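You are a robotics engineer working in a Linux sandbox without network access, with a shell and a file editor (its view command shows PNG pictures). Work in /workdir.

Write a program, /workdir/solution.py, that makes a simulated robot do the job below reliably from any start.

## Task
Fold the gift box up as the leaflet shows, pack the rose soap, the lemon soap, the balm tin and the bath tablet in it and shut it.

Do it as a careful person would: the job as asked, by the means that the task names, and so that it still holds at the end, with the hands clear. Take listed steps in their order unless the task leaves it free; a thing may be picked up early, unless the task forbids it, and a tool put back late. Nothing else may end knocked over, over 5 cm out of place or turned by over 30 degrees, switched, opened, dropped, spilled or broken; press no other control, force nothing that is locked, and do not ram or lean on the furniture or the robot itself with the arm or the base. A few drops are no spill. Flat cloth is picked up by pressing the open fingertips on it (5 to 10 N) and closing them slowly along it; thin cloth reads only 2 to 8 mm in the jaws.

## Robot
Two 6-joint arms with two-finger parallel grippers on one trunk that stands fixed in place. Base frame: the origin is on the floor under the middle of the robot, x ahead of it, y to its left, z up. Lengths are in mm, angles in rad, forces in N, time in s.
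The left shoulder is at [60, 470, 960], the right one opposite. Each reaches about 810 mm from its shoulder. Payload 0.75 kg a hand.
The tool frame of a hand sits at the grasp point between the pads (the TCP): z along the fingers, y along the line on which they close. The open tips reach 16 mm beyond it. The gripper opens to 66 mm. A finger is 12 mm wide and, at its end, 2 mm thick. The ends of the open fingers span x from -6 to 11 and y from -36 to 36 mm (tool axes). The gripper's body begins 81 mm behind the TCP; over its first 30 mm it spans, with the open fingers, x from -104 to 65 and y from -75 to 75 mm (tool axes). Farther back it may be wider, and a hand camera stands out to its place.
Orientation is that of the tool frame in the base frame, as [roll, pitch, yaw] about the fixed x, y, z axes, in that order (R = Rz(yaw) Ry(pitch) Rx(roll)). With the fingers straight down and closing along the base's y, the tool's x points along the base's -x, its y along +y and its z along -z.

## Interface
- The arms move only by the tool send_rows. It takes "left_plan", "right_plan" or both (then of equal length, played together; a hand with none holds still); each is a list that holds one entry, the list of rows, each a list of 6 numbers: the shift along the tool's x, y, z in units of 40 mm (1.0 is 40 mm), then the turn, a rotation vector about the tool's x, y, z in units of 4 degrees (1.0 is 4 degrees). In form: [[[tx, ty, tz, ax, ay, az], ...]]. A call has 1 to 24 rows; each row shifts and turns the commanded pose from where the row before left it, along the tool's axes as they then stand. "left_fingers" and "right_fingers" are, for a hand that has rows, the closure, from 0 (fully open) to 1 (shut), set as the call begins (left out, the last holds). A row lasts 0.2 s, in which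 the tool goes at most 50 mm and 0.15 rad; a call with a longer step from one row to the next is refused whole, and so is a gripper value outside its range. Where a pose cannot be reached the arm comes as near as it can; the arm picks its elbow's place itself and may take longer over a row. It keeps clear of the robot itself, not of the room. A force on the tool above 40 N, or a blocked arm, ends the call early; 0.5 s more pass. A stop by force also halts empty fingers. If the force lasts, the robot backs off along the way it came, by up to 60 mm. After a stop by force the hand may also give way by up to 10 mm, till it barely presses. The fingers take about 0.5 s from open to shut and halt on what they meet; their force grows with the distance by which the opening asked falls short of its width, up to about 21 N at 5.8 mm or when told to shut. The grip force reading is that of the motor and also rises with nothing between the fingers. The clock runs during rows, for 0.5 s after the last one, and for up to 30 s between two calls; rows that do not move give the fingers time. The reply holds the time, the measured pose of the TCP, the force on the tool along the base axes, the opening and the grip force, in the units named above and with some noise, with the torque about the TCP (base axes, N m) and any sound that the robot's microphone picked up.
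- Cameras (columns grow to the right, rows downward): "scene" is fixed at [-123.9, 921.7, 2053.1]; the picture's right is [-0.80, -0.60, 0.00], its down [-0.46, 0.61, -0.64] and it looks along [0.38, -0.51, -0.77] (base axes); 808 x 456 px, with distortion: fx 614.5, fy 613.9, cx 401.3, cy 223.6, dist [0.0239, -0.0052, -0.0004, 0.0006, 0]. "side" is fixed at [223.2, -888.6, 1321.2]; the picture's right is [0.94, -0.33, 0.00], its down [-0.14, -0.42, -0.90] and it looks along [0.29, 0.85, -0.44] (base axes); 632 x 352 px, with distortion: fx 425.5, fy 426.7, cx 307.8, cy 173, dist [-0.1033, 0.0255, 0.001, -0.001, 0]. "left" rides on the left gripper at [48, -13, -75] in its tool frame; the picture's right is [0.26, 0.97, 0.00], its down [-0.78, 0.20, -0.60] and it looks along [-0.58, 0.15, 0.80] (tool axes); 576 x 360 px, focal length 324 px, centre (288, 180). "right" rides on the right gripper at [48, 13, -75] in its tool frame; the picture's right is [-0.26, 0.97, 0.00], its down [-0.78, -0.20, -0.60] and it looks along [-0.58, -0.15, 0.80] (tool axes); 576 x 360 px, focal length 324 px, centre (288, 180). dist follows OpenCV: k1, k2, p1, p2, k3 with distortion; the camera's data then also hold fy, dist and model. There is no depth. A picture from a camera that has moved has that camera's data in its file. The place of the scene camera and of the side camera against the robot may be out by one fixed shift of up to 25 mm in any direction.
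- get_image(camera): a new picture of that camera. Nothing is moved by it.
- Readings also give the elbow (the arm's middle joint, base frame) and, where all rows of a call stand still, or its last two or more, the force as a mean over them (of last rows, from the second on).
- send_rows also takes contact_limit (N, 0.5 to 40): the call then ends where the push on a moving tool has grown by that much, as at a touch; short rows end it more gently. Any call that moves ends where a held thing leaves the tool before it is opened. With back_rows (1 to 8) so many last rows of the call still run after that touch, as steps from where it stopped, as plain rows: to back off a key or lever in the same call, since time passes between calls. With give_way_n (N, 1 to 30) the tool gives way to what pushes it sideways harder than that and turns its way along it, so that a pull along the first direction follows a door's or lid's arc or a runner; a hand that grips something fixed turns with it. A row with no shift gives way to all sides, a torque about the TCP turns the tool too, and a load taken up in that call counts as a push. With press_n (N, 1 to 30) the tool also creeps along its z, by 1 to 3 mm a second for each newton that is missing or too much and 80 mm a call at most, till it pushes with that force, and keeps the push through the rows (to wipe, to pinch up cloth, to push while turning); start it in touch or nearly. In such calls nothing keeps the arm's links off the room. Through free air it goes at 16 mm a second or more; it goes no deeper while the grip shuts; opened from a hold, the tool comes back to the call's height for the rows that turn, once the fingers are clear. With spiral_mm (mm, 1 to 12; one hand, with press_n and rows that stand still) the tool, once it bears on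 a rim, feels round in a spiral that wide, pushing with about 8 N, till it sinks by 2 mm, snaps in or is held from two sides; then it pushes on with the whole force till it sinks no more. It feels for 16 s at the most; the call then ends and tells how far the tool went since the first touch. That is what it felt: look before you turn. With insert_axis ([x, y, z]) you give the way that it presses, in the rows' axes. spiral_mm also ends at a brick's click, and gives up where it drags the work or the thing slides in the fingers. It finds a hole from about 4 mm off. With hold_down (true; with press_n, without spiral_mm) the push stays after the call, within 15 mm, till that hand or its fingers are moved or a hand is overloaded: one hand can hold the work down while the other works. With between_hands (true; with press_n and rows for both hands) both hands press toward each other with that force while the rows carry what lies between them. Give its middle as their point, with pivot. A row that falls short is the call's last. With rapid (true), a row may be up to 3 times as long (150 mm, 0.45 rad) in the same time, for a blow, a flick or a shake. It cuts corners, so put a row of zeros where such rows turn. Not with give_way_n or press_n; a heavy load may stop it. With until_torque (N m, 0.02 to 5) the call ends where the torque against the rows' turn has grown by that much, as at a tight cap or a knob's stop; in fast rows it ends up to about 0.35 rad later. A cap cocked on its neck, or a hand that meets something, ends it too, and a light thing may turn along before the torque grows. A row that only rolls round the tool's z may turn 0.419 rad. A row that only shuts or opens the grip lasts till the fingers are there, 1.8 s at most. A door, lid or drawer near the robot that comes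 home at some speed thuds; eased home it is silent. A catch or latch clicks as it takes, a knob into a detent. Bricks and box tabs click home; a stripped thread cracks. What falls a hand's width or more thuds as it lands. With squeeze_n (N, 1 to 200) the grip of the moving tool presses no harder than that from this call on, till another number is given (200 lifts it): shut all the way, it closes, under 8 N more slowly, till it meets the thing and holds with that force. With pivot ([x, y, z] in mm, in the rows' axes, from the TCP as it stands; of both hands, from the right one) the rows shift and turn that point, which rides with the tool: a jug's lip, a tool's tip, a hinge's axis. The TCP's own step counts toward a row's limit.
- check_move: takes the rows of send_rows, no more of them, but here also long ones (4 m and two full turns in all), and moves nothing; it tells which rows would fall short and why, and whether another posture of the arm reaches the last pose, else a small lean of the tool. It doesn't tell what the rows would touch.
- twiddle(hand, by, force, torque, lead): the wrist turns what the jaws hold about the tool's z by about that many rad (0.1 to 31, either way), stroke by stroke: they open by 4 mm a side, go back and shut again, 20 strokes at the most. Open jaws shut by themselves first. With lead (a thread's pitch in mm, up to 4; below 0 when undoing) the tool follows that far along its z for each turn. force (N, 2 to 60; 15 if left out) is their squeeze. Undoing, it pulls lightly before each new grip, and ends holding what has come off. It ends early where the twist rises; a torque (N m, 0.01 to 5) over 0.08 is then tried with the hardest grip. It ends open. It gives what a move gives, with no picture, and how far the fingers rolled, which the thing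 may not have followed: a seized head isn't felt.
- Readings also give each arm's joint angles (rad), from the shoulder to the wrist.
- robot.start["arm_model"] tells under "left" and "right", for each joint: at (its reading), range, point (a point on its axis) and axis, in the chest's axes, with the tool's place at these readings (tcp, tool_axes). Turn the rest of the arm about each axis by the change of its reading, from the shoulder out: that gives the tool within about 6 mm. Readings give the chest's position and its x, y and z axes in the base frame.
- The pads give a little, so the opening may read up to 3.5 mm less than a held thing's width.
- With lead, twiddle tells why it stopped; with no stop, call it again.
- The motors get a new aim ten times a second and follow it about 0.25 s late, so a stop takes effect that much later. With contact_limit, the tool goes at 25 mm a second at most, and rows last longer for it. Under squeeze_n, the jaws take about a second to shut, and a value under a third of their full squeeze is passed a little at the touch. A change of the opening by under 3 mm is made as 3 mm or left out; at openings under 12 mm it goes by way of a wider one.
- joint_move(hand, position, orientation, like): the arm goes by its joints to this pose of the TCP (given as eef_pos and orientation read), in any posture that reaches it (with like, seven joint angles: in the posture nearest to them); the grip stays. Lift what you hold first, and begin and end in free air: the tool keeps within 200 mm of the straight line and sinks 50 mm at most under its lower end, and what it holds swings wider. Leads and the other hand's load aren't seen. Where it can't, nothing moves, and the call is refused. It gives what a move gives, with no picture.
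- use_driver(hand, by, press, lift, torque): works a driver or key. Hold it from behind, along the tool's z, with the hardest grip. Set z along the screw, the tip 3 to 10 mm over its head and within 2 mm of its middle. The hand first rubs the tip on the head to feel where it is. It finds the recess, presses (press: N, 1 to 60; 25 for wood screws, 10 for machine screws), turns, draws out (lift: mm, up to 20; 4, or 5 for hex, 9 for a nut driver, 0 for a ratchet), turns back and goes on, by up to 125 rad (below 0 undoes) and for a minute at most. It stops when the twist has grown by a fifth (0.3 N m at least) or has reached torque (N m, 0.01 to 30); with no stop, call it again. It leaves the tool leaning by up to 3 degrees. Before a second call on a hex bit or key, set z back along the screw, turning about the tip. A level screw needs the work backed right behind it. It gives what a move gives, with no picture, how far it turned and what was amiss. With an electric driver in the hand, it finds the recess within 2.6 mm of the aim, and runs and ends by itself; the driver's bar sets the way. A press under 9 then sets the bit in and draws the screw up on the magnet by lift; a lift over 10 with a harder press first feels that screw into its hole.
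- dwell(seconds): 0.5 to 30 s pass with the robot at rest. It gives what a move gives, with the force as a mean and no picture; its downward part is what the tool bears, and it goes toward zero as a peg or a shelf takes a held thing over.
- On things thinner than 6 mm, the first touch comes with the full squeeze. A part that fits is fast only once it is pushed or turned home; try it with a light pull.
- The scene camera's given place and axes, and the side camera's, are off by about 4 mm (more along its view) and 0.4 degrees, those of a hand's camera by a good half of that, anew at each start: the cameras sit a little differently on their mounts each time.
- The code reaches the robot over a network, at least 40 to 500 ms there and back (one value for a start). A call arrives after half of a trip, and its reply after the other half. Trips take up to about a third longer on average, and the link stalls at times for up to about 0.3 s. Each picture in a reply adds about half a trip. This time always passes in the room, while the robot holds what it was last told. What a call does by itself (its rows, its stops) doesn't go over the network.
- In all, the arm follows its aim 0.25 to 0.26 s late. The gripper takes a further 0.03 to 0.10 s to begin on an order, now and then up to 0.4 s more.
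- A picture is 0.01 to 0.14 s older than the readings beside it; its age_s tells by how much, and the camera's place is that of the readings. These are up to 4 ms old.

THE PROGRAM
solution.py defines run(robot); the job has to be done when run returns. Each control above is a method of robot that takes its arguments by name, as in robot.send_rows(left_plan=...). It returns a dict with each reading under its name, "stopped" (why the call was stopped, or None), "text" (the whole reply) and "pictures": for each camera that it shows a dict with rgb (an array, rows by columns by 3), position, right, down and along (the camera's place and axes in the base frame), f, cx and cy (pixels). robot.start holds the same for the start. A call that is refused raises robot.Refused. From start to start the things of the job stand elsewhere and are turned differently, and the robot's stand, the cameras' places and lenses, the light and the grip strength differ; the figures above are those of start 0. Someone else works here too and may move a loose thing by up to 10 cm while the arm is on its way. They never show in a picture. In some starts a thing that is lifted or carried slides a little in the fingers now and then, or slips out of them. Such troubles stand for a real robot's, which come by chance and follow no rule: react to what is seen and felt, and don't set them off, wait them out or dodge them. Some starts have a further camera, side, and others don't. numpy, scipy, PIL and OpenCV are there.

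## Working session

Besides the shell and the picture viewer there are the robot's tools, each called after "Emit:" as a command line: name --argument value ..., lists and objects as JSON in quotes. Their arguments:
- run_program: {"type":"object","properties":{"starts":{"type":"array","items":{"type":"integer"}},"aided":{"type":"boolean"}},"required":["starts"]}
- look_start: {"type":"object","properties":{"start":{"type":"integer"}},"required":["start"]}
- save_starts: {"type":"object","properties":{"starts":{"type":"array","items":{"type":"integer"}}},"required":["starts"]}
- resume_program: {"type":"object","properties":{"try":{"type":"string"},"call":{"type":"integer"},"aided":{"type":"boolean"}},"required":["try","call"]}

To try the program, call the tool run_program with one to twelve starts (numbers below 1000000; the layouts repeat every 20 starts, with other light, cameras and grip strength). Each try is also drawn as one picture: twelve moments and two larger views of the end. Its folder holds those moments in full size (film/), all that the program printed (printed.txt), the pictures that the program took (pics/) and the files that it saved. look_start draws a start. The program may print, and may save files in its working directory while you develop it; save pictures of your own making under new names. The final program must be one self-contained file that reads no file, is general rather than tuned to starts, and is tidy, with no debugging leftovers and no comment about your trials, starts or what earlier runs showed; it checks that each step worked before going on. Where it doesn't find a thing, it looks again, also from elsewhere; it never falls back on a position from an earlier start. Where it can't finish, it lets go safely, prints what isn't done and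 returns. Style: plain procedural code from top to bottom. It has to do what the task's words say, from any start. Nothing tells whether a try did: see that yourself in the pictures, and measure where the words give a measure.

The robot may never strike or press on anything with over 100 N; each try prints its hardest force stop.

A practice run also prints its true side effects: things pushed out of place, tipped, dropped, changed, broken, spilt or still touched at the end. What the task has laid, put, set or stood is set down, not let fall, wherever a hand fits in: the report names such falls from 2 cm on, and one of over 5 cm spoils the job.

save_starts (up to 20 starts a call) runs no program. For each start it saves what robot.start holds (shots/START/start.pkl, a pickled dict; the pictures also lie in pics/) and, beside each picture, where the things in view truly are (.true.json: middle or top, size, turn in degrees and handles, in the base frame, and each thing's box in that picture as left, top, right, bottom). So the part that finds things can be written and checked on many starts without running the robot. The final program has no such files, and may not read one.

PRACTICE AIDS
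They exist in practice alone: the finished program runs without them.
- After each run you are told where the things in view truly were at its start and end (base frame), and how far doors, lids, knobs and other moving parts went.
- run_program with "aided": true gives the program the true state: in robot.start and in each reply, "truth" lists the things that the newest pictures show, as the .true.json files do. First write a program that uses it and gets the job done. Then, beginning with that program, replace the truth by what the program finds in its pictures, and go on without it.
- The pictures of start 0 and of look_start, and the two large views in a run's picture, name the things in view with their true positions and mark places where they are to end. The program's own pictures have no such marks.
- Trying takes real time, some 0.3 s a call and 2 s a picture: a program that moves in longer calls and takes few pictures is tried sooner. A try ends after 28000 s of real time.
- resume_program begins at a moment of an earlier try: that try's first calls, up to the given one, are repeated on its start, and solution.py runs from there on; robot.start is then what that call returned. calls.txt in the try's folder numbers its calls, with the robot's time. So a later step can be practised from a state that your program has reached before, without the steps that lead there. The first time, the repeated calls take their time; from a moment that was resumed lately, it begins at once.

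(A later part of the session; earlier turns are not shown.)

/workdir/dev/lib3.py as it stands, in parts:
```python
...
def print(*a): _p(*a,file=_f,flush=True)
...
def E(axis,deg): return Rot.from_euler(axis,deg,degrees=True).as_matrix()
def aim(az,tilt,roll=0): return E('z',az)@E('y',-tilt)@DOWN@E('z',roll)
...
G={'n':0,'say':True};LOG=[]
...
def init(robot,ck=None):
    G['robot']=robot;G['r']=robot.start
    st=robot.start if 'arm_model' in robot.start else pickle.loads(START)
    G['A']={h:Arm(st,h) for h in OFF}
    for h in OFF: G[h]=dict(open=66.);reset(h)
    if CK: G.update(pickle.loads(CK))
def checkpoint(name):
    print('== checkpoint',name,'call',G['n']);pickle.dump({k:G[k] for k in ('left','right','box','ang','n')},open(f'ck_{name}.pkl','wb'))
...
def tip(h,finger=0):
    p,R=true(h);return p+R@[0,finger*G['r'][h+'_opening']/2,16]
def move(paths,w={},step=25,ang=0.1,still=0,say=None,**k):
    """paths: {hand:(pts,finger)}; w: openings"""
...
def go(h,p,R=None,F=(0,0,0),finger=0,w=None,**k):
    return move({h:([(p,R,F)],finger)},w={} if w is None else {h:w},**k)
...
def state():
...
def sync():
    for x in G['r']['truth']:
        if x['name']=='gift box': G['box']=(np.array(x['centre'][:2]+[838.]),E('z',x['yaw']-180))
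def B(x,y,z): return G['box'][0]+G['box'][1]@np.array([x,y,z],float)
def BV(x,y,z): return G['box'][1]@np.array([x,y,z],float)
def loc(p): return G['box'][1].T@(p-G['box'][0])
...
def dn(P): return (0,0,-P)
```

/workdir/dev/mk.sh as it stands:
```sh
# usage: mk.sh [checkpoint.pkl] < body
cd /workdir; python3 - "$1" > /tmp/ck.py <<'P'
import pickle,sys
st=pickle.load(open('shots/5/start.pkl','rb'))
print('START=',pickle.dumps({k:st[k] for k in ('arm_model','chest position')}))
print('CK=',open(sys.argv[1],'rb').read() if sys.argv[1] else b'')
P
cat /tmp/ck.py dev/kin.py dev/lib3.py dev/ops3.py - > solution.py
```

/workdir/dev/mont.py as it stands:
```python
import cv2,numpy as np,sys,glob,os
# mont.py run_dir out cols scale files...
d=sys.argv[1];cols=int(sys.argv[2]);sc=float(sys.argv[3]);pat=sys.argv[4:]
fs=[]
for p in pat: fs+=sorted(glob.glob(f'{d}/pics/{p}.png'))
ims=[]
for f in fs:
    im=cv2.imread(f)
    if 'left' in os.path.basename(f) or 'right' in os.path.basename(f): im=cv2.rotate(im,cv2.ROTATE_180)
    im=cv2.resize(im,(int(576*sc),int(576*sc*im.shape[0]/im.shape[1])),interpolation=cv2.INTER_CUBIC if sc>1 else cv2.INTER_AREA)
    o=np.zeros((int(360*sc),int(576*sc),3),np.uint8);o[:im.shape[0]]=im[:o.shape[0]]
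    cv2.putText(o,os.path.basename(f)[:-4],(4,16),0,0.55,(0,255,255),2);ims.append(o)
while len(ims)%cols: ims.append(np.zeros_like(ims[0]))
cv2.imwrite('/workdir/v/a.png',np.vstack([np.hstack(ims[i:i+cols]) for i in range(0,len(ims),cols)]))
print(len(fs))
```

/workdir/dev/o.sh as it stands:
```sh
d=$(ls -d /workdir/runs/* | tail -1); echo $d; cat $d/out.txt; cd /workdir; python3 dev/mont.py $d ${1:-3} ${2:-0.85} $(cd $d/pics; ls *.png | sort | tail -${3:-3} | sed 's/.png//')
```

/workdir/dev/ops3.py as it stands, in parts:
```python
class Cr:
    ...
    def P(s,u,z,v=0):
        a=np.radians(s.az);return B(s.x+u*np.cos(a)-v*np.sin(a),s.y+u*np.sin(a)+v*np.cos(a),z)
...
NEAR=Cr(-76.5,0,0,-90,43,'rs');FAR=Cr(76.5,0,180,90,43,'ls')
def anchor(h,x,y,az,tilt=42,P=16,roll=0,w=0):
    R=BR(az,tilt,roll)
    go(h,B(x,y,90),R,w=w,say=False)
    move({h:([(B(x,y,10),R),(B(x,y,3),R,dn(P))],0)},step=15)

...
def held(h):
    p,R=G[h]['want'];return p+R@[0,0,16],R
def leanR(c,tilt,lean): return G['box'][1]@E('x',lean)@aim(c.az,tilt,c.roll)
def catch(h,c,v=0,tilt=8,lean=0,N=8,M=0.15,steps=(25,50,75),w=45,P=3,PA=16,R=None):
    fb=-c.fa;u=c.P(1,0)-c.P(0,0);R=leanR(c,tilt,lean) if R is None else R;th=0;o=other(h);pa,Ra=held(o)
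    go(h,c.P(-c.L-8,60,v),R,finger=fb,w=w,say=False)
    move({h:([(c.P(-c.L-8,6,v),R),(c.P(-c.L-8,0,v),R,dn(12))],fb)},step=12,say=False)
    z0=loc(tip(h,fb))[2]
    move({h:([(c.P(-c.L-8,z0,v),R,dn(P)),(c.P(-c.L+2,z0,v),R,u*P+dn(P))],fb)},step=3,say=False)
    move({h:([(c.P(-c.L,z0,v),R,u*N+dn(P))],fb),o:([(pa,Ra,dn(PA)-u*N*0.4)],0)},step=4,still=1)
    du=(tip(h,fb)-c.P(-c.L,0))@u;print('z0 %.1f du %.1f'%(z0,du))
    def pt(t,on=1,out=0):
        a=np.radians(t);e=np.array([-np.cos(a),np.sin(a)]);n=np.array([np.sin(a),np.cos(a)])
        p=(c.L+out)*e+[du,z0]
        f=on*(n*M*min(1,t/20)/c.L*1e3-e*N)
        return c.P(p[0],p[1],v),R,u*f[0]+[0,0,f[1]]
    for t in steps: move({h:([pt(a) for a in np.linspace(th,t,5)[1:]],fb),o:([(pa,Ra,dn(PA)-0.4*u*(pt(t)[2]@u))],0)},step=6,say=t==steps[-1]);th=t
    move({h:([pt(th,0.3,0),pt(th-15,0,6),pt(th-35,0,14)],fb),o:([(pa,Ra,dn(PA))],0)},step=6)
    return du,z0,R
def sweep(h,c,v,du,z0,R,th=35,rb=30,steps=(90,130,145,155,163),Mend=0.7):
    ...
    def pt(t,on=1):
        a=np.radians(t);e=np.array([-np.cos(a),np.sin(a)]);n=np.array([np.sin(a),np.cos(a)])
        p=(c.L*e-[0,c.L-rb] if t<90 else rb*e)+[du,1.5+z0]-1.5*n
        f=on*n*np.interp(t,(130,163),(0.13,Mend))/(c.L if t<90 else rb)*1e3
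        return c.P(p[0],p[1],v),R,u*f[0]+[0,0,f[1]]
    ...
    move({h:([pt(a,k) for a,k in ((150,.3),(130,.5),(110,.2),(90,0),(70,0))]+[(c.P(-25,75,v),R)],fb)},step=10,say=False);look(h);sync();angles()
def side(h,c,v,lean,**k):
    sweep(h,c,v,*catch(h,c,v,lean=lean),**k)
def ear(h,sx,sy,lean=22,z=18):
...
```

Emit:
run_program --starts '[5]' --aided true

```text
start 5: the program ran to its end; ended at 84 s after 56 calls; force stops 0; side effects: guest box is still touched; picture: runs/034_start5/film.png
truly, at the start (base frame, mm): gift box middle [410.0, -100.0, 839.0], turned 180.0 degrees; rose soap middle [441.0, 216.0, 847.0], turned -105.0 degrees; gift box inside top [410.0, -102.0, 841.0], turned 180.0 degrees; lemon soap middle [341.0, 139.0, 847.0], turned -80.0 degrees; balm tin middle [426.0, 142.0, 847.0], turned -7.0 degrees; bath tablet middle [355.0, 224.0, 847.0], turned -4.0 degrees; gift box right front ear middle [312.0, 5.0, 839.0], turned to -0.0 degrees (shut 90.0, open 0.0); gift box right side middle [312.0, -100.0, 839.0], turned to 0.0 degrees (shut 90.0, open 0.0); gift box front wall middle [410.0, 3.0, 839.0], turned to -0.0 degrees (shut 90.0, open 0.0); gift box wall top middle [410.0, 28.0, 839.0], turned to 0.0 degrees (shut 90.0, open 0.0); gift box inner wall middle [410.0, 52.0, 839.0], turned to 0.0 degrees (shut 90.0, open 0.0); gift box right back ear middle [312.0, -203.0, 839.0], turned to 0.0 degrees (shut 90.0, open 0.0); UV steriliser start button middle [543.0, 300.0, 868.0], slid to -0.0 (shut 0.0, open 2.0); gift box back wall middle [410.0, -204.0, 839.0], turned to -0.0 degrees (shut 90.0, open 0.0); gift box left front ear middle [508.0, 5.0, 839.0], turned to -0.0 degrees (shut 90.0, open 0.0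); gift box left side middle [508.0, -100.0, 839.0], turned to 0.0 degrees (shut 90.0, open 0.0)
truly, at the end (base frame, mm): gift box middle [416.0, -99.0, 839.0], turned -176.0 degrees; rose soap middle [441.0, 216.0, 847.0], turned -105.0 degrees; gift box inside top [416.0, -101.0, 841.0], turned -176.0 degrees; lemon soap middle [341.0, 139.0, 847.0], turned -80.0 degrees; balm tin middle [426.0, 142.0, 847.0], turned -7.0 degrees; bath tablet middle [355.0, 224.0, 847.0], turned -4.0 degrees; gift box right side middle [318.0, -106.0, 840.0], turned to 0.1 degrees (shut 90.0, open 0.0); gift box front wall middle [408.0, 4.0, 840.0], turned to 0.1 degrees (shut 90.0, open 0.0); gift box right back ear middle [326.0, -208.0, 840.0], turned to 0.0 degrees (shut 90.0, open 0.0); gift box wall top middle [406.0, 29.0, 840.0], turned to -0.0 degrees (shut 90.0, open 0.0); gift box inner wall middle [405.0, 53.0, 840.0], turned to -0.0 degrees (shut 90.0, open 0.0); gift box left side middle [514.0, -92.0, 840.0], turned to 0.0 degrees (shut 90.0, open 0.0); gift box right front ear middle [310.0, -1.0, 840.0], turned to 0.0 degrees (shut 90.0, open 0.0); gift box left front ear middle [506.0, 13.0, 840.0], turned to 0.0 degrees (shut 90.0, open 0.0); gift box back wall middle [424.0, -202.0, 839.0], turned to 0.0 degrees (shut 90.0, open 0.0); gift box right lid wing middle [343.0, -309.0, 840.0], turned to 0.0 degrees (shut 90.0, open 0.0)
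truly, parts that move: gift box right front ear turns from 90 (shut) to 0 (open) degrees: -0 at the start, -0 to -0 on the way, 0 at the end; gift box right side turns from 90 (shut) to 0 (open) degrees: 0 at the start, 0 to 9.1 on the way, 0.1 at the end; gift box front wall turns from 90 (shut) to 0 (open) degrees: -0 at the start, -0 to 0.1 on the way, 0.1 at the end; gift box wall top turns from 90 (shut) to 0 (open) degrees: 0 at the start, 0 to 0 on the way, -0 at the end; gift box inner wall turns from 90 (shut) to 0 (open) degrees: 0 at the start, 0 to 0 on the way, -0 at the end; gift box right back ear turns from 90 (shut) to 0 (open) degrees: 0 at the start, 0 to 0 on the way, 0 at the end; UV steriliser start button slides from 0 (shut) to 2 (open) mm: -0 at the start, -0 to -0 on the way, -0 at the end; gift box back wall turns from 90 (shut) to 0 (open) degrees: -0 at the start, -0 to -0 on the way, 0 at the end
```

```bash
cd /workdir; cat runs/034*/out.txt
```

```text
l [ 0 35  3] e[ 0  3 -1] F[ 1  1 27] o0  | 410,-100 y0 
0 8 8 z0 0.2 [-119.2  -31.2    0.5]
r [-120  -30    8] e[ 1 -1 -2] F[-9  0 -3] o66  | 410,-100 y0 rs=8 
0 8 12 z0 0.2 [-118.7  -31.     0.6]
r [-120  -30    8] e[ 1 -1 -2] F[-14  -2  -4] o66  | 410,-100 y0 rs=7 
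20 8 13 z0 3.8 [-115.6  -32.3    3.8]
r [-120  -30   12] e[ 36 -11   8] F[ 0  0 -2] o66  | 413,-99 y2 
10 8 9 z0 2.2 [-118.1  -30.6    2.2]
r [-119  -30   10] e[24 -6  6] F[ 0 -1 -2] o66  | 414,-99 y3 
-8 8 9 z0 1.1 [-119.1  -31.     0.9]
r [-119  -30    9] e[ 1 -1 -2] F[-10  -2  -4] o66  | 414,-99 y3 rs=9 
20 4 9 z0 3.6 [-119.2  -31.1    3.8]
r [-119  -30   12] e[ 1 -2 -2] F[-10  -2  -4] o66  | 415,-99 y3 rs=6 
0 4 9 z0 0.5 [-119.5  -31.1    0.5]
r [-119  -30    8] e[ 0 -1 -3] F[-11   0  -4] o66  | 415,-99 y3 rs=7 
20 16 10 z0 3.9 [-117.7  -32.3    4.1]
r [-119  -30   12] e[24 -5  7] F[ 0  0 -2] o66  | 416,-99 y4 
0 16 10 z0 0.8 [-119.4  -30.5    0.9]
r [-120  -30    9] e[ 1 -1 -1] F[-13  -2  -4] o66  | 416,-99 y4 rs=9 
```

```bash
cd /workdir; python3 - <<'E'
s=open('dev/ops3.py').read()
s=s.replace("def leanR(c,tilt,lean): return G['box'][1]@E('x',lean)@aim(c.az,tilt,c.roll)",
"""def leanR(c,tilt,lean,yaw=10):
    R=G['box'][1]@E('x',lean)@aim(c.az,tilt,c.roll);u=c.P(1,0)-c.P(0,0)
    return R@E('z',-yaw*np.sign(R[2,0])*np.sign(R[:,1]@u)) if lean else R""")
open('dev/ops3.py','w').write(s)
E
sh dev/mk.sh <<'E'
def run(robot):
    init(robot);state();sync()
    anchor('left',0,35,-90,P=20);pa,Ra=held('left')
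    h='right';c=NEAR;v=-25;fb=-c.fa
    for lean,tilt,yaw,N in ((20,8,10,8),(10,8,10,8),(30,8,10,8),(20,5,6,8),(20,16,10,8),(30,3,15,8),(20,8,10,6),(20,8,-10,8)):
        u=c.P(1,0)-c.P(0,0);R=leanR(c,tilt,lean,yaw)
        go(h,c.P(-c.L-8,20,v),R,finger=fb,w=50,say=False)
        move({h:([(c.P(-c.L-8,6,v),R),(c.P(-c.L-8,0,v),R,dn(8))],fb)},step=12,say=False)
        z0=loc(tip(h,fb))[2]
        move({h:([(c.P(-c.L-8,z0,v),R,dn(3)),(c.P(-c.L+2,z0,v),R,u*4+dn(3))],fb)},step=3,say=False)
        move({h:([(c.P(-c.L,z0,v),R,u*N+dn(3))],fb),'left':([(pa,Ra,dn(20)-u*N*0.5)],0)},still=1,say=False)
        print(lean,tilt,yaw,N,'z0 %.1f'%z0,loc(tip(h,fb)))
        go(h,c.P(-c.L,z0+10,v),R,u*N+[0,0,1],finger=fb,step=2)
        move({h:([(c.P(-c.L-8,z0+8,v),R)],fb),'left':([(pa,Ra,dn(20))],0)},say=False);sync()
E
```

```text
(no output)
```

Emit:
run_program --starts '[5]' --aided true

```text
start 5: the program ran to its end; ended at 77 s after 50 calls; force stops 0; side effects: guest box is still touched; picture: runs/035_start5/film.png
truly, at the start (base frame, mm): gift box middle [410.0, -100.0, 839.0], turned 180.0 degrees; rose soap middle [441.0, 216.0, 847.0], turned -105.0 degrees; gift box inside top [410.0, -102.0, 841.0], turned 180.0 degrees; lemon soap middle [341.0, 139.0, 847.0], turned -80.0 degrees; balm tin middle [426.0, 142.0, 847.0], turned -7.0 degrees; bath tablet middle [355.0, 224.0, 847.0], turned -4.0 degrees; gift box right front ear middle [312.0, 5.0, 839.0], turned to -0.0 degrees (shut 90.0, open 0.0); gift box right side middle [312.0, -100.0, 839.0], turned to 0.0 degrees (shut 90.0, open 0.0); gift box front wall middle [410.0, 3.0, 839.0], turned to -0.0 degrees (shut 90.0, open 0.0); gift box wall top middle [410.0, 28.0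, 839.0], turned to 0.0 degrees (shut 90.0, open 0.0); gift box inner wall middle [410.0, 52.0, 839.0], turned to 0.0 degrees (shut 90.0, open 0.0); gift box right back ear middle [312.0, -203.0, 839.0], turned to 0.0 degrees (shut 90.0, open 0.0); UV steriliser start button middle [543.0, 300.0, 868.0], slid to -0.0 (shut 0.0, open 2.0); gift box back wall middle [410.0, -204.0, 839.0], turned to -0.0 degrees (shut 90.0, open 0.0); gift box left front ear middle [508.0, 5.0, 839.0], turned to -0.0 degrees (shut 90.0, open 0.0); gift box left side middle [508.0, -100.0, 839.0], turned to 0.0 degrees (shut 90.0, open 0.0)
truly, at the end (base frame, mm): gift box middle [412.0, -100.0, 839.0], turned -179.0 degrees; rose soap middle [441.0, 216.0, 847.0], turned -105.0 degrees; gift box inside top [412.0, -102.0, 841.0], turned -179.0 degrees; lemon soap middle [341.0, 139.0, 847.0], turned -80.0 degrees; balm tin middle [426.0, 142.0, 847.0], turned -7.0 degrees; bath tablet middle [355.0, 224.0, 847.0], turned -4.0 degrees; gift box right side middle [313.0, -102.0, 839.0], turned to -0.0 degrees (shut 90.0, open 0.0); gift box front wall middle [409.0, 3.0, 840.0], turned to 0.0 degrees (shut 90.0, open 0.0); gift box right back ear middle [316.0, -205.0, 840.0], turned to 0.0 degrees (shut 90.0, open 0.0); gift box wall top middle [409.0, 28.0, 840.0], turned to -0.0 degrees (shut 90.0, open 0.0); gift box inner wall middle [408.0, 53.0, 840.0], turned to -0.0 degrees (shut 90.0, open 0.0); gift box left side middle [510.0, -98.0, 840.0], turned to 0.0 degrees (shut 90.0, open 0.0); gift box right front ear middle [311.0, 3.0, 840.0], turned to 0.0 degrees (shut 90.0, open 0.0); gift box left front ear middle [507.0, 7.0, 840.0], turned to 0.0 degrees (shut 90.0, open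 0.0); gift box back wall middle [414.0, -203.0, 840.0], turned to 0.0 degrees (shut 90.0, open 0.0); gift box right lid wing middle [328.0, -306.0, 840.0], turned to 0.0 degrees (shut 90.0, open 0.0)
truly, parts that move: gift box right front ear turns from 90 (shut) to 0 (open) degrees: -0 at the start, -0 to -0 on the way, 0 at the end; gift box right side turns from 90 (shut) to 0 (open) degrees: 0 at the start, 0 to 10.7 on the way, -0 at the end; gift box front wall turns from 90 (shut) to 0 (open) degrees: -0 at the start, -0 to -0 on the way, 0 at the end; gift box wall top turns from 90 (shut) to 0 (open) degrees: 0 at the start, 0 to 0 on the way, -0 at the end; gift box inner wall turns from 90 (shut) to 0 (open) degrees: 0 at the start, 0 to 0 on the way, -0 at the end; gift box right back ear turns from 90 (shut) to 0 (open) degrees: 0 at the start, 0 to 0 on the way, 0 at the end; UV steriliser start button slides from 0 (shut) to 2 (open) mm: -0 at the start, -0 to -0 on the way, -0 at the end; gift box back wall turns from 90 (shut) to 0 (open) degrees: -0 at the start, -0 to -0 on the way, 0 at the end
```

```bash
cd /workdir; cat runs/035*/out.txt
```

```text
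l [ 0 35  3] e[-1  2 -1] F[ 2 -2 26] o0  | 410,-100 y0 
20 8 10 8 z0 3.4 [-120.5  -25.9    3.7]
r [-120  -25   13] e[ 0 -1 -3] F[-8 -1 -6] o51  | 410,-100 y0 rs=9 
10 8 10 8 z0 2.0 [-120.1  -25.7    1.9]
r [-120  -25   12] e[ 0 -1 -2] F[-8  1 -6] o51  | 411,-100 y0 rs=10 
30 8 10 8 z0 4.9 [-120.8  -25.2    5. ]
r [-120  -25   15] e[-1 -1 -3] F[-8  0 -4] o51  | 411,-100 y1 rs=9 
20 5 6 8 z0 3.6 [-120.5  -25.     3.7]
r [-120  -25   14] e[ 0  0 -2] F[-8 -1 -6] o51  | 411,-100 y1 rs=10 
20 16 10 8 z0 3.3 [-120.7  -25.1    3.7]
r [-120  -25   13] e[-1  0 -3] F[-8 -1 -5] o51  | 411,-100 y1 rs=9 
30 3 15 8 z0 4.9 [-121.5  -24.7    5. ]
r [-120  -25   15] e[-1  0 -3] F[-9  0 -6] o51  | 411,-100 y1 rs=9 
20 8 10 6 z0 3.5 [-120.4  -25.7    3.5]
r [-120  -25   14] e[ 0 -1 -2] F[-7  1 -5] o51  | 411,-100 y1 rs=11 
20 8 -10 8 z0 3.5 [-118.   -27.4    4.1]
r [-120  -25   13] e[21 -5  6] F[ 0  0 -3] o50  | 412,-100 y1 
```

```bash
cd /workdir; sed -i 's/def catch(h,c,v=0,tilt=8/def catch(h,c,v=0,tilt=6/' dev/ops3.py; sh dev/mk.sh <<'E'
def run(robot):
    init(robot);state();sync()
    anchor('left',0,35,-90)
    side('right',NEAR,-25,20)
    go('right',B(-60,-150,120),say=False)
    p,R=held('left');d=BV(-35,15,0)
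    move({'left':([(p,R,d/8+dn(16)),(p+d,R,d/8+dn(16)),(p+d,R,dn(16)),(p+d+[0,0,20],R)],0)},step=8);sync()
    anchor('left',0,35,-90)
    side('right',FAR,25,20)
    checkpoint('sides')
    ear('right',1,-1);ear('right',-1,-1)
    checkpoint('bears')
E
```

```text
(no output)
```

Emit:
run_program --starts '[5]' --aided true

```text
start 5: the program ran to its end; ended at 109 s after 60 calls; force stops 0; side effects: guest box is still touched; picture: runs/036_start5/film.png
truly, at the start (base frame, mm): gift box middle [410.0, -100.0, 839.0], turned 180.0 degrees; rose soap middle [441.0, 216.0, 847.0], turned -105.0 degrees; gift box inside top [410.0, -102.0, 841.0], turned 180.0 degrees; lemon soap middle [341.0, 139.0, 847.0], turned -80.0 degrees; balm tin middle [426.0, 142.0, 847.0], turned -7.0 degrees; bath tablet middle [355.0, 224.0, 847.0], turned -4.0 degrees; gift box right front ear middle [312.0, 5.0, 839.0], turned to -0.0 degrees (shut 90.0, open 0.0); gift box right side middle [312.0, -100.0, 839.0], turned to 0.0 degrees (shut 90.0, open 0.0); gift box front wall middle [410.0, 3.0, 839.0], turned to -0.0 degrees (shut 90.0, open 0.0); gift box wall top middle [410.0, 28.0, 839.0], turned to 0.0 degrees (shut 90.0, open 0.0); gift box inner wall middle [410.0, 52.0, 839.0], turned to 0.0 degrees (shut 90.0, open 0.0); gift box right back ear middle [312.0, -203.0, 839.0], turned to 0.0 degrees (shut 90.0, open 0.0); UV steriliser start button middle [543.0, 300.0, 868.0], slid to -0.0 (shut 0.0, open 2.0); gift box back wall middle [410.0, -204.0, 839.0], turned to -0.0 degrees (shut 90.0, open 0.0); gift box left front ear middle [508.0, 5.0, 839.0], turned to -0.0 degrees (shut 90.0, open 0.0); gift box left side middle [508.0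, -100.0, 839.0], turned to 0.0 degrees (shut 90.0, open 0.0)
truly, at the end (base frame, mm): gift box middle [380.0, -83.0, 839.0], turned -176.0 degrees; rose soap middle [441.0, 216.0, 847.0], turned -105.0 degrees; gift box inside top [380.0, -85.0, 841.0], turned -176.0 degrees; lemon soap middle [341.0, 139.0, 847.0], turned -80.0 degrees; balm tin middle [426.0, 142.0, 847.0], turned -7.0 degrees; bath tablet middle [355.0, 224.0, 847.0], turned -4.0 degrees; gift box front wall middle [373.0, 20.0, 840.0], turned to 0.1 degrees (shut 90.0, open 0.0); gift box wall top middle [372.0, 45.0, 840.0], turned to -0.0 degrees (shut 90.0, open 0.0); gift box right back ear middle [289.0, -192.0, 840.0], turned to 0.0 degrees (shut 90.0, open 0.0); gift box inner wall middle [370.0, 69.0, 840.0], turned to -0.0 degrees (shut 90.0, open 0.0); gift box back wall middle [387.0, -186.0, 840.0], turned to 0.0 degrees (shut 90.0, open 0.0); gift box right side middle [282.0, -90.0, 840.0], turned to 0.1 degrees (shut 90.0, open 0.0); gift box left side middle [478.0, -77.0, 839.0], turned to 0.0 degrees (shut 90.0, open 0.0); gift box right front ear middle [275.0, 15.0, 840.0], turned to 0.0 degrees (shut 90.0, open 0.0); gift box left front ear middle [471.0, 28.0, 840.0], turned to 0.0 degrees (shut 90.0, open 0.0); gift box right lid wing middle [306.0, -293.0, 840.0], turned to 0.0 degrees (shut 90.0, open 0.0)
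truly, parts that move: gift box right front ear turns from 90 (shut) to 0 (open) degrees: -0 at the start, -0 to -0 on the way, 0 at the end; gift box right side turns from 90 (shut) to 0 (open) degrees: 0 at the start, 0 to 0.1 on the way, 0.1 at the end; gift box front wall turns from 90 (shut) to 0 (open) degrees: -0 at the start, -0 to 0.1 on the way, 0.1 at the end; gift box wall top turns from 90 (shut) to 0 (open) degrees: 0 at the start, 0 to 0 on the way, -0 at the end; gift box inner wall turns from 90 (shut) to 0 (open) degrees: 0 at the start, 0 to 0 on the way, -0 at the end; gift box right back ear turns from 90 (shut) to 0 (open) degrees: 0 at the start, 0 to 0 on the way, 0 at the end; UV steriliser start button slides from 0 (shut) to 2 (open) mm: -0 at the start, -0 to -0 on the way, -0 at the end; gift box back wall turns from 90 (shut) to 0 (open) degrees: -0 at the start, -0 to -0 on the way, 0 at the end
```

```bash
cd /workdir; sh dev/o.sh 2 1.1 4
```

```text
/workdir/runs/036_start5
l [ 0 35  3] e[-1  3 -1] F[ 0  2 23] o0  | 410,-100 y0 
r [-120  -25    3] e[-1 -2  1] F[-8 -1  5] o46 l [ 0 35  3] e[-1  3 -1] F[ 4  2 21] o0  | 410,-100 y0 
z0 3.1 du -0.6
r [-88 -25  45] e[ 11 -12  -8] F[-2 -2  0] o45 l [ 0 35  3] e[ 0  4 -1] F[ 2  2 20] o0  | 413,-100 y2 
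r [-121  -25   40] e[0 1 0] F[2 2 0] o45 l [ 0 35  3] e[ 0  4 -1] F[-1  2 21] o0  | 413,-100 y2 
r [-53 -25  23] e[ 15 -17  -9] F[-2 -2  1] o45  | 413,-100 y2 
r [-51 -25  19] e[ 14 -19 -13] F[-3 -2  7] o45  | 413,-100 y2 
r [-49 -25  15] e[ 12 -19  -9] F[-4 -4 19] o45  | 413,-100 y2 
    
l [-37  50  23] e[0 2 0] F[ 1  0 -1] o0  | 382,-83 y5 
l [ 0 35  3] e[-1  3 -1] F[-1  3 22] o0  | 382,-83 y5 
r [120 -25   4] e[-1  0  0] F[ 5 -2  4] o46 l [ 0 35  3] e[-2  3  0] F[-4  1 20] o0  | 381,-83 y4 
z0 3.7 du 0.8
r [ 87 -25  45] e[-23  10 -15] F[ 4  3 -1] o45 l [ 0 35  3] e[-2  3 -1] F[-4  2 22] o0  | 380,-83 y4 
r [119 -25  40] e[-1  1 -1] F[-6 -3 -1] o45 l [ 0 35  3] e[-2  3 -1] F[-2  2 22] o0  | 380,-83 y4 
r [ 52 -25  24] e[-24   4 -15] F[4 1 0] o45  | 380,-83 y4 
r [ 49 -25  19] e[-22   3 -13] F[8 2 9] o45  | 380,-83 y4 
r [ 47 -25  15] e[-21   3  -9] F[ 5  1 17] o45  | 380,-83 y4 
    
== checkpoint sides call 38
r [ 44 -66  18] e[-1  0  0] F[-5 -2  0] o44  | 380,-83 y4 
r [ 74 -62  18] e[0 2 1] F[4 2 0] o44  | 380,-83 y4 
r [ 74 -50  18] e[-2  1  0] F[-3 -2  1] o28  | 380,-83 y4 
r [ 75 -46  18] e[-3  1 -1] F[-4 -2  1] o9  | 380,-83 y4 
r [ 74 -62  18] e[0 1 0] F[ 4  4 -2] o45  | 380,-83 y4 
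    
r [-44 -66  18] e[-1  0  0] F[-2 -2  1] o45  | 380,-83 y4 
r [-75 -62  18] e[-2  0 -1] F[-3 -2  0] o45  | 380,-83 y4 
r [-75 -50  18] e[0 1 0] F[-1 -3  0] o27  | 380,-83 y4 
r [-74 -46  18] e[ 0  0 -1] F[-1 -1 -1] o10  | 380,-83 y4 
r [-75 -62  18] e[-2  1  0] F[3 2 0] o45  | 380,-83 y4 
    
== checkpoint bears call 60
4
```

```bash
cd /workdir; python3 - <<'E'
s=open('dev/ops3.py').read()
s=s.replace("steps=(25,50,75),w=45","steps=(12,25,50,75),w=50")
s=s.replace("        return c.P(p[0],p[1],v),R,u*f[0]+[0,0,f[1]]\n    for t in steps: move({h:([pt(a) for a in np.linspace(th,t,5)[1:]],fb),o:([(pa,Ra,dn(PA)-0.4*u*(pt(t)[2]@u))],0)},step=6,say=t==steps[-1]);th=t",
"        return c.P(p[0],p[1],v),R,u*f[0]+[0,0,f[1]-P*max(0,1-t/10)]\n    for t in steps: move({h:([pt(a) for a in np.linspace(th,t,7)[1:]],fb),o:([(pa,Ra,dn(PA)-0.4*u*(pt(t)[2]@u))],0)},step=6);th=t")
open('dev/ops3.py','w').write(s)
E
sh dev/mk.sh <<'E'
def run(robot):
    init(robot);state();sync()
    anchor('left',0,35,-90)
    side('right',NEAR,-25,20)
    if G['ang'].get('rs',0)<30: return
    go('right',B(-60,-150,120),say=False)
    p,R=held('left');d=BV(-35,15,0)
    move({'left':([(p,R,d/8+dn(16)),(p+d,R,d/8+dn(16)),(p+d,R,dn(16)),(p+d+[0,0,20],R)],0)},step=8);sync()
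    anchor('left',0,35,-90)
    side('right',FAR,25,20)
    checkpoint('sides')
    if G['ang'].get('ls',0)<30: return
    ear('right',1,-1);ear('right',-1,-1)
    checkpoint('bears')
E
```

```text
(no output)
```

Emit:
run_program --starts '[5]' --aided true

```text
start 5: the program ran to its end; ended at 40 s after 19 calls; force stops 0; side effects: guest box is still touched; picture: runs/037_start5/film.png
truly, at the start (base frame, mm): gift box middle [410.0, -100.0, 839.0], turned 180.0 degrees; rose soap middle [441.0, 216.0, 847.0], turned -105.0 degrees; gift box inside top [410.0, -102.0, 841.0], turned 180.0 degrees; lemon soap middle [341.0, 139.0, 847.0], turned -80.0 degrees; balm tin middle [426.0, 142.0, 847.0], turned -7.0 degrees; bath tablet middle [355.0, 224.0, 847.0], turned -4.0 degrees; gift box right front ear middle [312.0, 5.0, 839.0], turned to -0.0 degrees (shut 90.0, open 0.0); gift box right side middle [312.0, -100.0, 839.0], turned to 0.0 degrees (shut 90.0, open 0.0); gift box front wall middle [410.0, 3.0, 839.0], turned to -0.0 degrees (shut 90.0, open 0.0); gift box wall top middle [410.0, 28.0, 839.0], turned to 0.0 degrees (shut 90.0, open 0.0); gift box inner wall middle [410.0, 52.0, 839.0], turned to 0.0 degrees (shut 90.0, open 0.0); gift box right back ear middle [312.0, -203.0, 839.0], turned to 0.0 degrees (shut 90.0, open 0.0); UV steriliser start button middle [543.0, 300.0, 868.0], slid to -0.0 (shut 0.0, open 2.0); gift box back wall middle [410.0, -204.0, 839.0], turned to -0.0 degrees (shut 90.0, open 0.0); gift box left front ear middle [508.0, 5.0, 839.0], turned to -0.0 degrees (shut 90.0, open 0.0); gift box left side middle [508.0, -100.0, 839.0], turned to 0.0 degrees (shut 90.0, open 0.0)
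truly, at the end (base frame, mm): gift box middle [413.0, -100.0, 839.0], turned -178.0 degrees; rose soap middle [441.0, 216.0, 847.0], turned -105.0 degrees; gift box inside top [413.0, -102.0, 841.0], turned -178.0 degrees; lemon soap middle [341.0, 139.0, 847.0], turned -80.0 degrees; balm tin middle [426.0, 142.0, 847.0], turned -7.0 degrees; bath tablet middle [355.0, 224.0, 847.0], turned -4.0 degrees; gift box front wall middle [410.0, 3.0, 840.0], turned to 0.1 degrees (shut 90.0, open 0.0); gift box wall top middle [409.0, 28.0, 840.0], turned to -0.0 degrees (shut 90.0, open 0.0); gift box right side middle [315.0, -103.0, 840.0], turned to 0.1 degrees (shut 90.0, open 0.0); gift box inner wall middle [409.0, 52.0, 840.0], turned to -0.0 degrees (shut 90.0, open 0.0); gift box left side middle [511.0, -97.0, 840.0], turned to 0.0 degrees (shut 90.0, open 0.0); gift box right front ear middle [312.0, 2.0, 840.0], turned to 0.0 degrees (shut 90.0, open 0.0); gift box left front ear middle [508.0, 8.0, 840.0], turned to 0.0 degrees (shut 90.0, open 0.0); gift box right back ear middle [319.0, -206.0, 840.0], turned to 0.0 degrees (shut 90.0, open 0.0); gift box back wall middle [416.0, -203.0, 840.0], turned to 0.0 degrees (shut 90.0, open 0.0); gift box left back ear middle [514.0, -200.0, 840.0], turned to 0.0 degrees (shut 90.0, open 0.0)
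truly, parts that move: gift box right front ear turns from 90 (shut) to 0 (open) degrees: -0 at the start, -0 to -0 on the way, 0 at the end; gift box right side turns from 90 (shut) to 0 (open) degrees: 0 at the start, 0 to 6.9 on the way, 0.1 at the end; gift box front wall turns from 90 (shut) to 0 (open) degrees: -0 at the start, -0 to 0.1 on the way, 0.1 at the end; gift box wall top turns from 90 (shut) to 0 (open) degrees: 0 at the start, 0 to 0 on the way, -0 at the end; gift box inner wall turns from 90 (shut) to 0 (open) degrees: 0 at the start, 0 to 0 on the way, -0 at the end; gift box right back ear turns from 90 (shut) to 0 (open) degrees: 0 at the start, 0 to 0 on the way, 0 at the end; UV steriliser start button slides from 0 (shut) to 2 (open) mm: -0 at the start, -0 to -0 on the way, -0 at the end; gift box back wall turns from 90 (shut) to 0 (open) degrees: -0 at the start, -0 to -0 on the way, 0 at the end
```

```bash
cd /workdir; sh dev/o.sh 2 1.1 4 | sed 's/ l \[ 0 35  3\][^|]*|/ |/'
```

```text
/workdir/runs/037_start5
l [ 0 35  3] e[ 0  3 -1] F[-1  2 22] o0  | 410,-100 y0 
r [-120  -25    3] e[ 0 -2  0] F[-9  1  7] o52 | 411,-100 y0 
z0 3.3 du -0.1
r [-119  -25   12] e[ 0 -3 -4] F[-10  -2  -3] o51 | 411,-100 y1 rs=7 
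r [-116  -25   21] e[25 -9  4] F[-1  0 -3] o50 | 413,-100 y2 rs=0 
r [-104  -25   36] e[ 20 -12   1] F[-1 -1 -2] o50 | 413,-100 y2 
r [-88 -25  45] e[ 11 -12  -8] F[-2 -2 -1] o50 | 413,-100 y2 
r [-120  -25   40] e[0 0 0] F[ 3  2 -1] o50 | 413,-100 y2 
r [-53 -25  23] e[ 14 -17 -10] F[-2 -2  0] o50  | 413,-100 y2 
r [-50 -25  19] e[ 13 -19 -13] F[-4 -2  8] o50  | 413,-100 y2 
r [-48 -25  15] e[ 11 -19  -9] F[-4 -5 20] o50  | 413,-100 y2 
    rs=0
4
```

```bash
cd /workdir; python3 - <<'E'
s=open('dev/ops3.py').read()
s=s.replace("lean=0,N=8,M=0.15,steps=(12,25,50,75),w=50,P=3,PA=16","lean=0,N=14,M=0.2,steps=(12,24,40,65),w=50,P=3,PA=20")
s=s.replace("u*N*0.4","u*N*0.5").replace("-0.4*u*","-0.5*u*")
s=s.replace("f=on*(n*M*min(1,t/20)/c.L*1e3-e*N)","f=on*(n*M*min(1,t/17)/c.L*1e3-e*N*np.interp(t,(25,65),(1,0.7)))")
s=s.replace("""def side(h,c,v,lean,**k):
    sweep(h,c,v,*catch(h,c,v,lean=lean),**k)""","""def side(h,c,v,v2,lean,**k):
    sweep(h,c,v2,*catch(h,c,v,lean=lean),th=30,**k)""")
open('dev/ops3.py','w').write(s)
E
sh dev/mk.sh <<'E'
def run(robot):
    init(robot);state();sync()
    anchor('left',15,-5,-90,P=20)
    side('right',NEAR,-30,-62,20)
    if G['ang'].get('rs',0)<30: return
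    go('right',B(-60,-150,120),say=False)
    p,R=held('left');d=BV(-35,15,0)
    move({'left':([(p,R,d/8+dn(16)),(p+d,R,d/8+dn(16)),(p+d,R,dn(16)),(p+d+[0,0,20],R)],0)},step=8);sync()
    anchor('left',-15,-5,-90,P=20)
    side('right',FAR,30,62,20)
    checkpoint('sides')
    if G['ang'].get('ls',0)<30: return
    anchor('left',0,35,-90)
    ear('right',1,-1);ear('right',-1,-1)
    checkpoint('bears')
E
```

```text
(no output)
```

Emit:
run_program --starts '[5]' --aided true

```text
start 5: the program ran to its end; ended at 41 s after 19 calls; force stops 0; side effects: guest box is still touched; picture: runs/038_start5/film.png
truly, at the start (base frame, mm): gift box middle [410.0, -100.0, 839.0], turned 180.0 degrees; rose soap middle [441.0, 216.0, 847.0], turned -105.0 degrees; gift box inside top [410.0, -102.0, 841.0], turned 180.0 degrees; lemon soap middle [341.0, 139.0, 847.0], turned -80.0 degrees; balm tin middle [426.0, 142.0, 847.0], turned -7.0 degrees; bath tablet middle [355.0, 224.0, 847.0], turned -4.0 degrees; gift box right front ear middle [312.0, 5.0, 839.0], turned to -0.0 degrees (shut 90.0, open 0.0); gift box right side middle [312.0, -100.0, 839.0], turned to 0.0 degrees (shut 90.0, open 0.0); gift box front wall middle [410.0, 3.0, 839.0], turned to -0.0 degrees (shut 90.0, open 0.0); gift box wall top middle [410.0, 28.0, 839.0], turned to 0.0 degrees (shut 90.0, open 0.0); gift box inner wall middle [410.0, 52.0, 839.0], turned to 0.0 degrees (shut 90.0, open 0.0); gift box right back ear middle [312.0, -203.0, 839.0], turned to 0.0 degrees (shut 90.0, open 0.0); UV steriliser start button middle [543.0, 300.0, 868.0], slid to -0.0 (shut 0.0, open 2.0); gift box back wall middle [410.0, -204.0, 839.0], turned to -0.0 degrees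 (shut 90.0, open 0.0); gift box left front ear middle [508.0, 5.0, 839.0], turned to -0.0 degrees (shut 90.0, open 0.0); gift box left side middle [508.0, -100.0, 839.0], turned to 0.0 degrees (shut 90.0, open 0.0)
truly, at the end (base frame, mm): gift box middle [413.0, -100.0, 839.0], turned -179.0 degrees; rose soap middle [441.0, 216.0, 847.0], turned -105.0 degrees; gift box inside top [413.0, -102.0, 841.0], turned -179.0 degrees; lemon soap middle [341.0, 139.0, 847.0], turned -80.0 degrees; balm tin middle [426.0, 142.0, 847.0], turned -7.0 degrees; bath tablet middle [355.0, 224.0, 847.0], turned -4.0 degrees; gift box left side middle [511.0, -98.0, 840.0], turned to 0.0 degrees (shut 90.0, open 0.0); gift box front wall middle [410.0, 3.0, 840.0], turned to 0.2 degrees (shut 90.0, open 0.0); gift box right back ear middle [317.0, -205.0, 840.0], turned to 0.0 degrees (shut 90.0, open 0.0); gift box right side middle [315.0, -102.0, 840.0], turned to 0.1 degrees (shut 90.0, open 0.0); gift box back wall middle [415.0, -203.0, 839.0], turned to 0.0 degrees (shut 90.0, open 0.0); gift box wall top middle [410.0, 28.0, 840.0], turned to 0.0 degrees (shut 90.0, open 0.0); gift box left front ear middle [508.0, 7.0, 840.0], turned to 0.1 degrees (shut 90.0, open 0.0); gift box left back ear middle [513.0, -201.0, 840.0], turned to 0.1 degrees (shut 90.0, open 0.0); gift box inner wall middle [409.0, 52.0, 840.0], turned to 0.0 degrees (shut 90.0, open 0.0); gift box right front ear middle [312.0, 3.0, 840.0], turned to 0.0 degrees (shut 90.0, open 0.0)
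truly, parts that move: gift box right front ear turns from 90 (shut) to 0 (open) degrees: -0 at the start, -0 to -0 on the way, 0 at the end; gift box right side turns from 90 (shut) to 0 (open) degrees: 0 at the start, 0 to 6.9 on the way, 0.1 at the end; gift box front wall turns from 90 (shut) to 0 (open) degrees: -0 at the start, -0 to 0.2 on the way, 0.2 at the end; gift box wall top turns from 90 (shut) to 0 (open) degrees: 0 at the start, 0 to 0 on the way, 0 at the end; gift box inner wall turns from 90 (shut) to 0 (open) degrees: 0 at the start, 0 to 0 on the way, 0 at the end; gift box right back ear turns from 90 (shut) to 0 (open) degrees: 0 at the start, 0 to 0 on the way, 0 at the end; UV steriliser start button slides from 0 (shut) to 2 (open) mm: -0 at the start, -0 to -0 on the way, -0 at the end; gift box back wall turns from 90 (shut) to 0 (open) degrees: -0 at the start, -0 to -0 on the way, 0 at the end
```

```bash
cd /workdir; sh dev/o.sh 2 1.1 4 | sed 's/ l \[[^|]*|/ |/'
```

```text
/workdir/runs/038_start5
l [15 -5  3] e[-1  2 -1] F[ 2 -1 26] o0  | 410,-100 y0 
r [-120  -30    3] e[ 0 -1  0] F[-16   2   5] o53 | 410,-100 y0 
z0 3.3 du -0.5
r [-119  -30   12] e[-1 -1 -4] F[-18  -1  -3] o53 | 410,-100 y0 rs=7 
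r [-116  -30   21] e[ 42 -17   7] F[-1  0 -3] o50 | 413,-100 y1 rs=0 
r [-110  -30   31] e[ 34 -17   2] F[-1  0 -2] o50 | 413,-100 y1 
r [-95 -30  42] e[ 20 -15  -6] F[-3 -3  0] o50 | 413,-100 y1 
r [-126  -30   32] e[0 0 0] F[2 2 0] o50 | 413,-100 y1 
r [-53 -62  23] e[ 12 -15 -10] F[-3 -1  1] o50  | 413,-100 y1 
r [-50 -62  19] e[ 11 -17 -13] F[-3 -1  7] o50  | 413,-100 y1 
r [-49 -62  15] e[ 10 -17  -9] F[-5 -4 19] o50  | 413,-100 y1 
    rs=0
4
```

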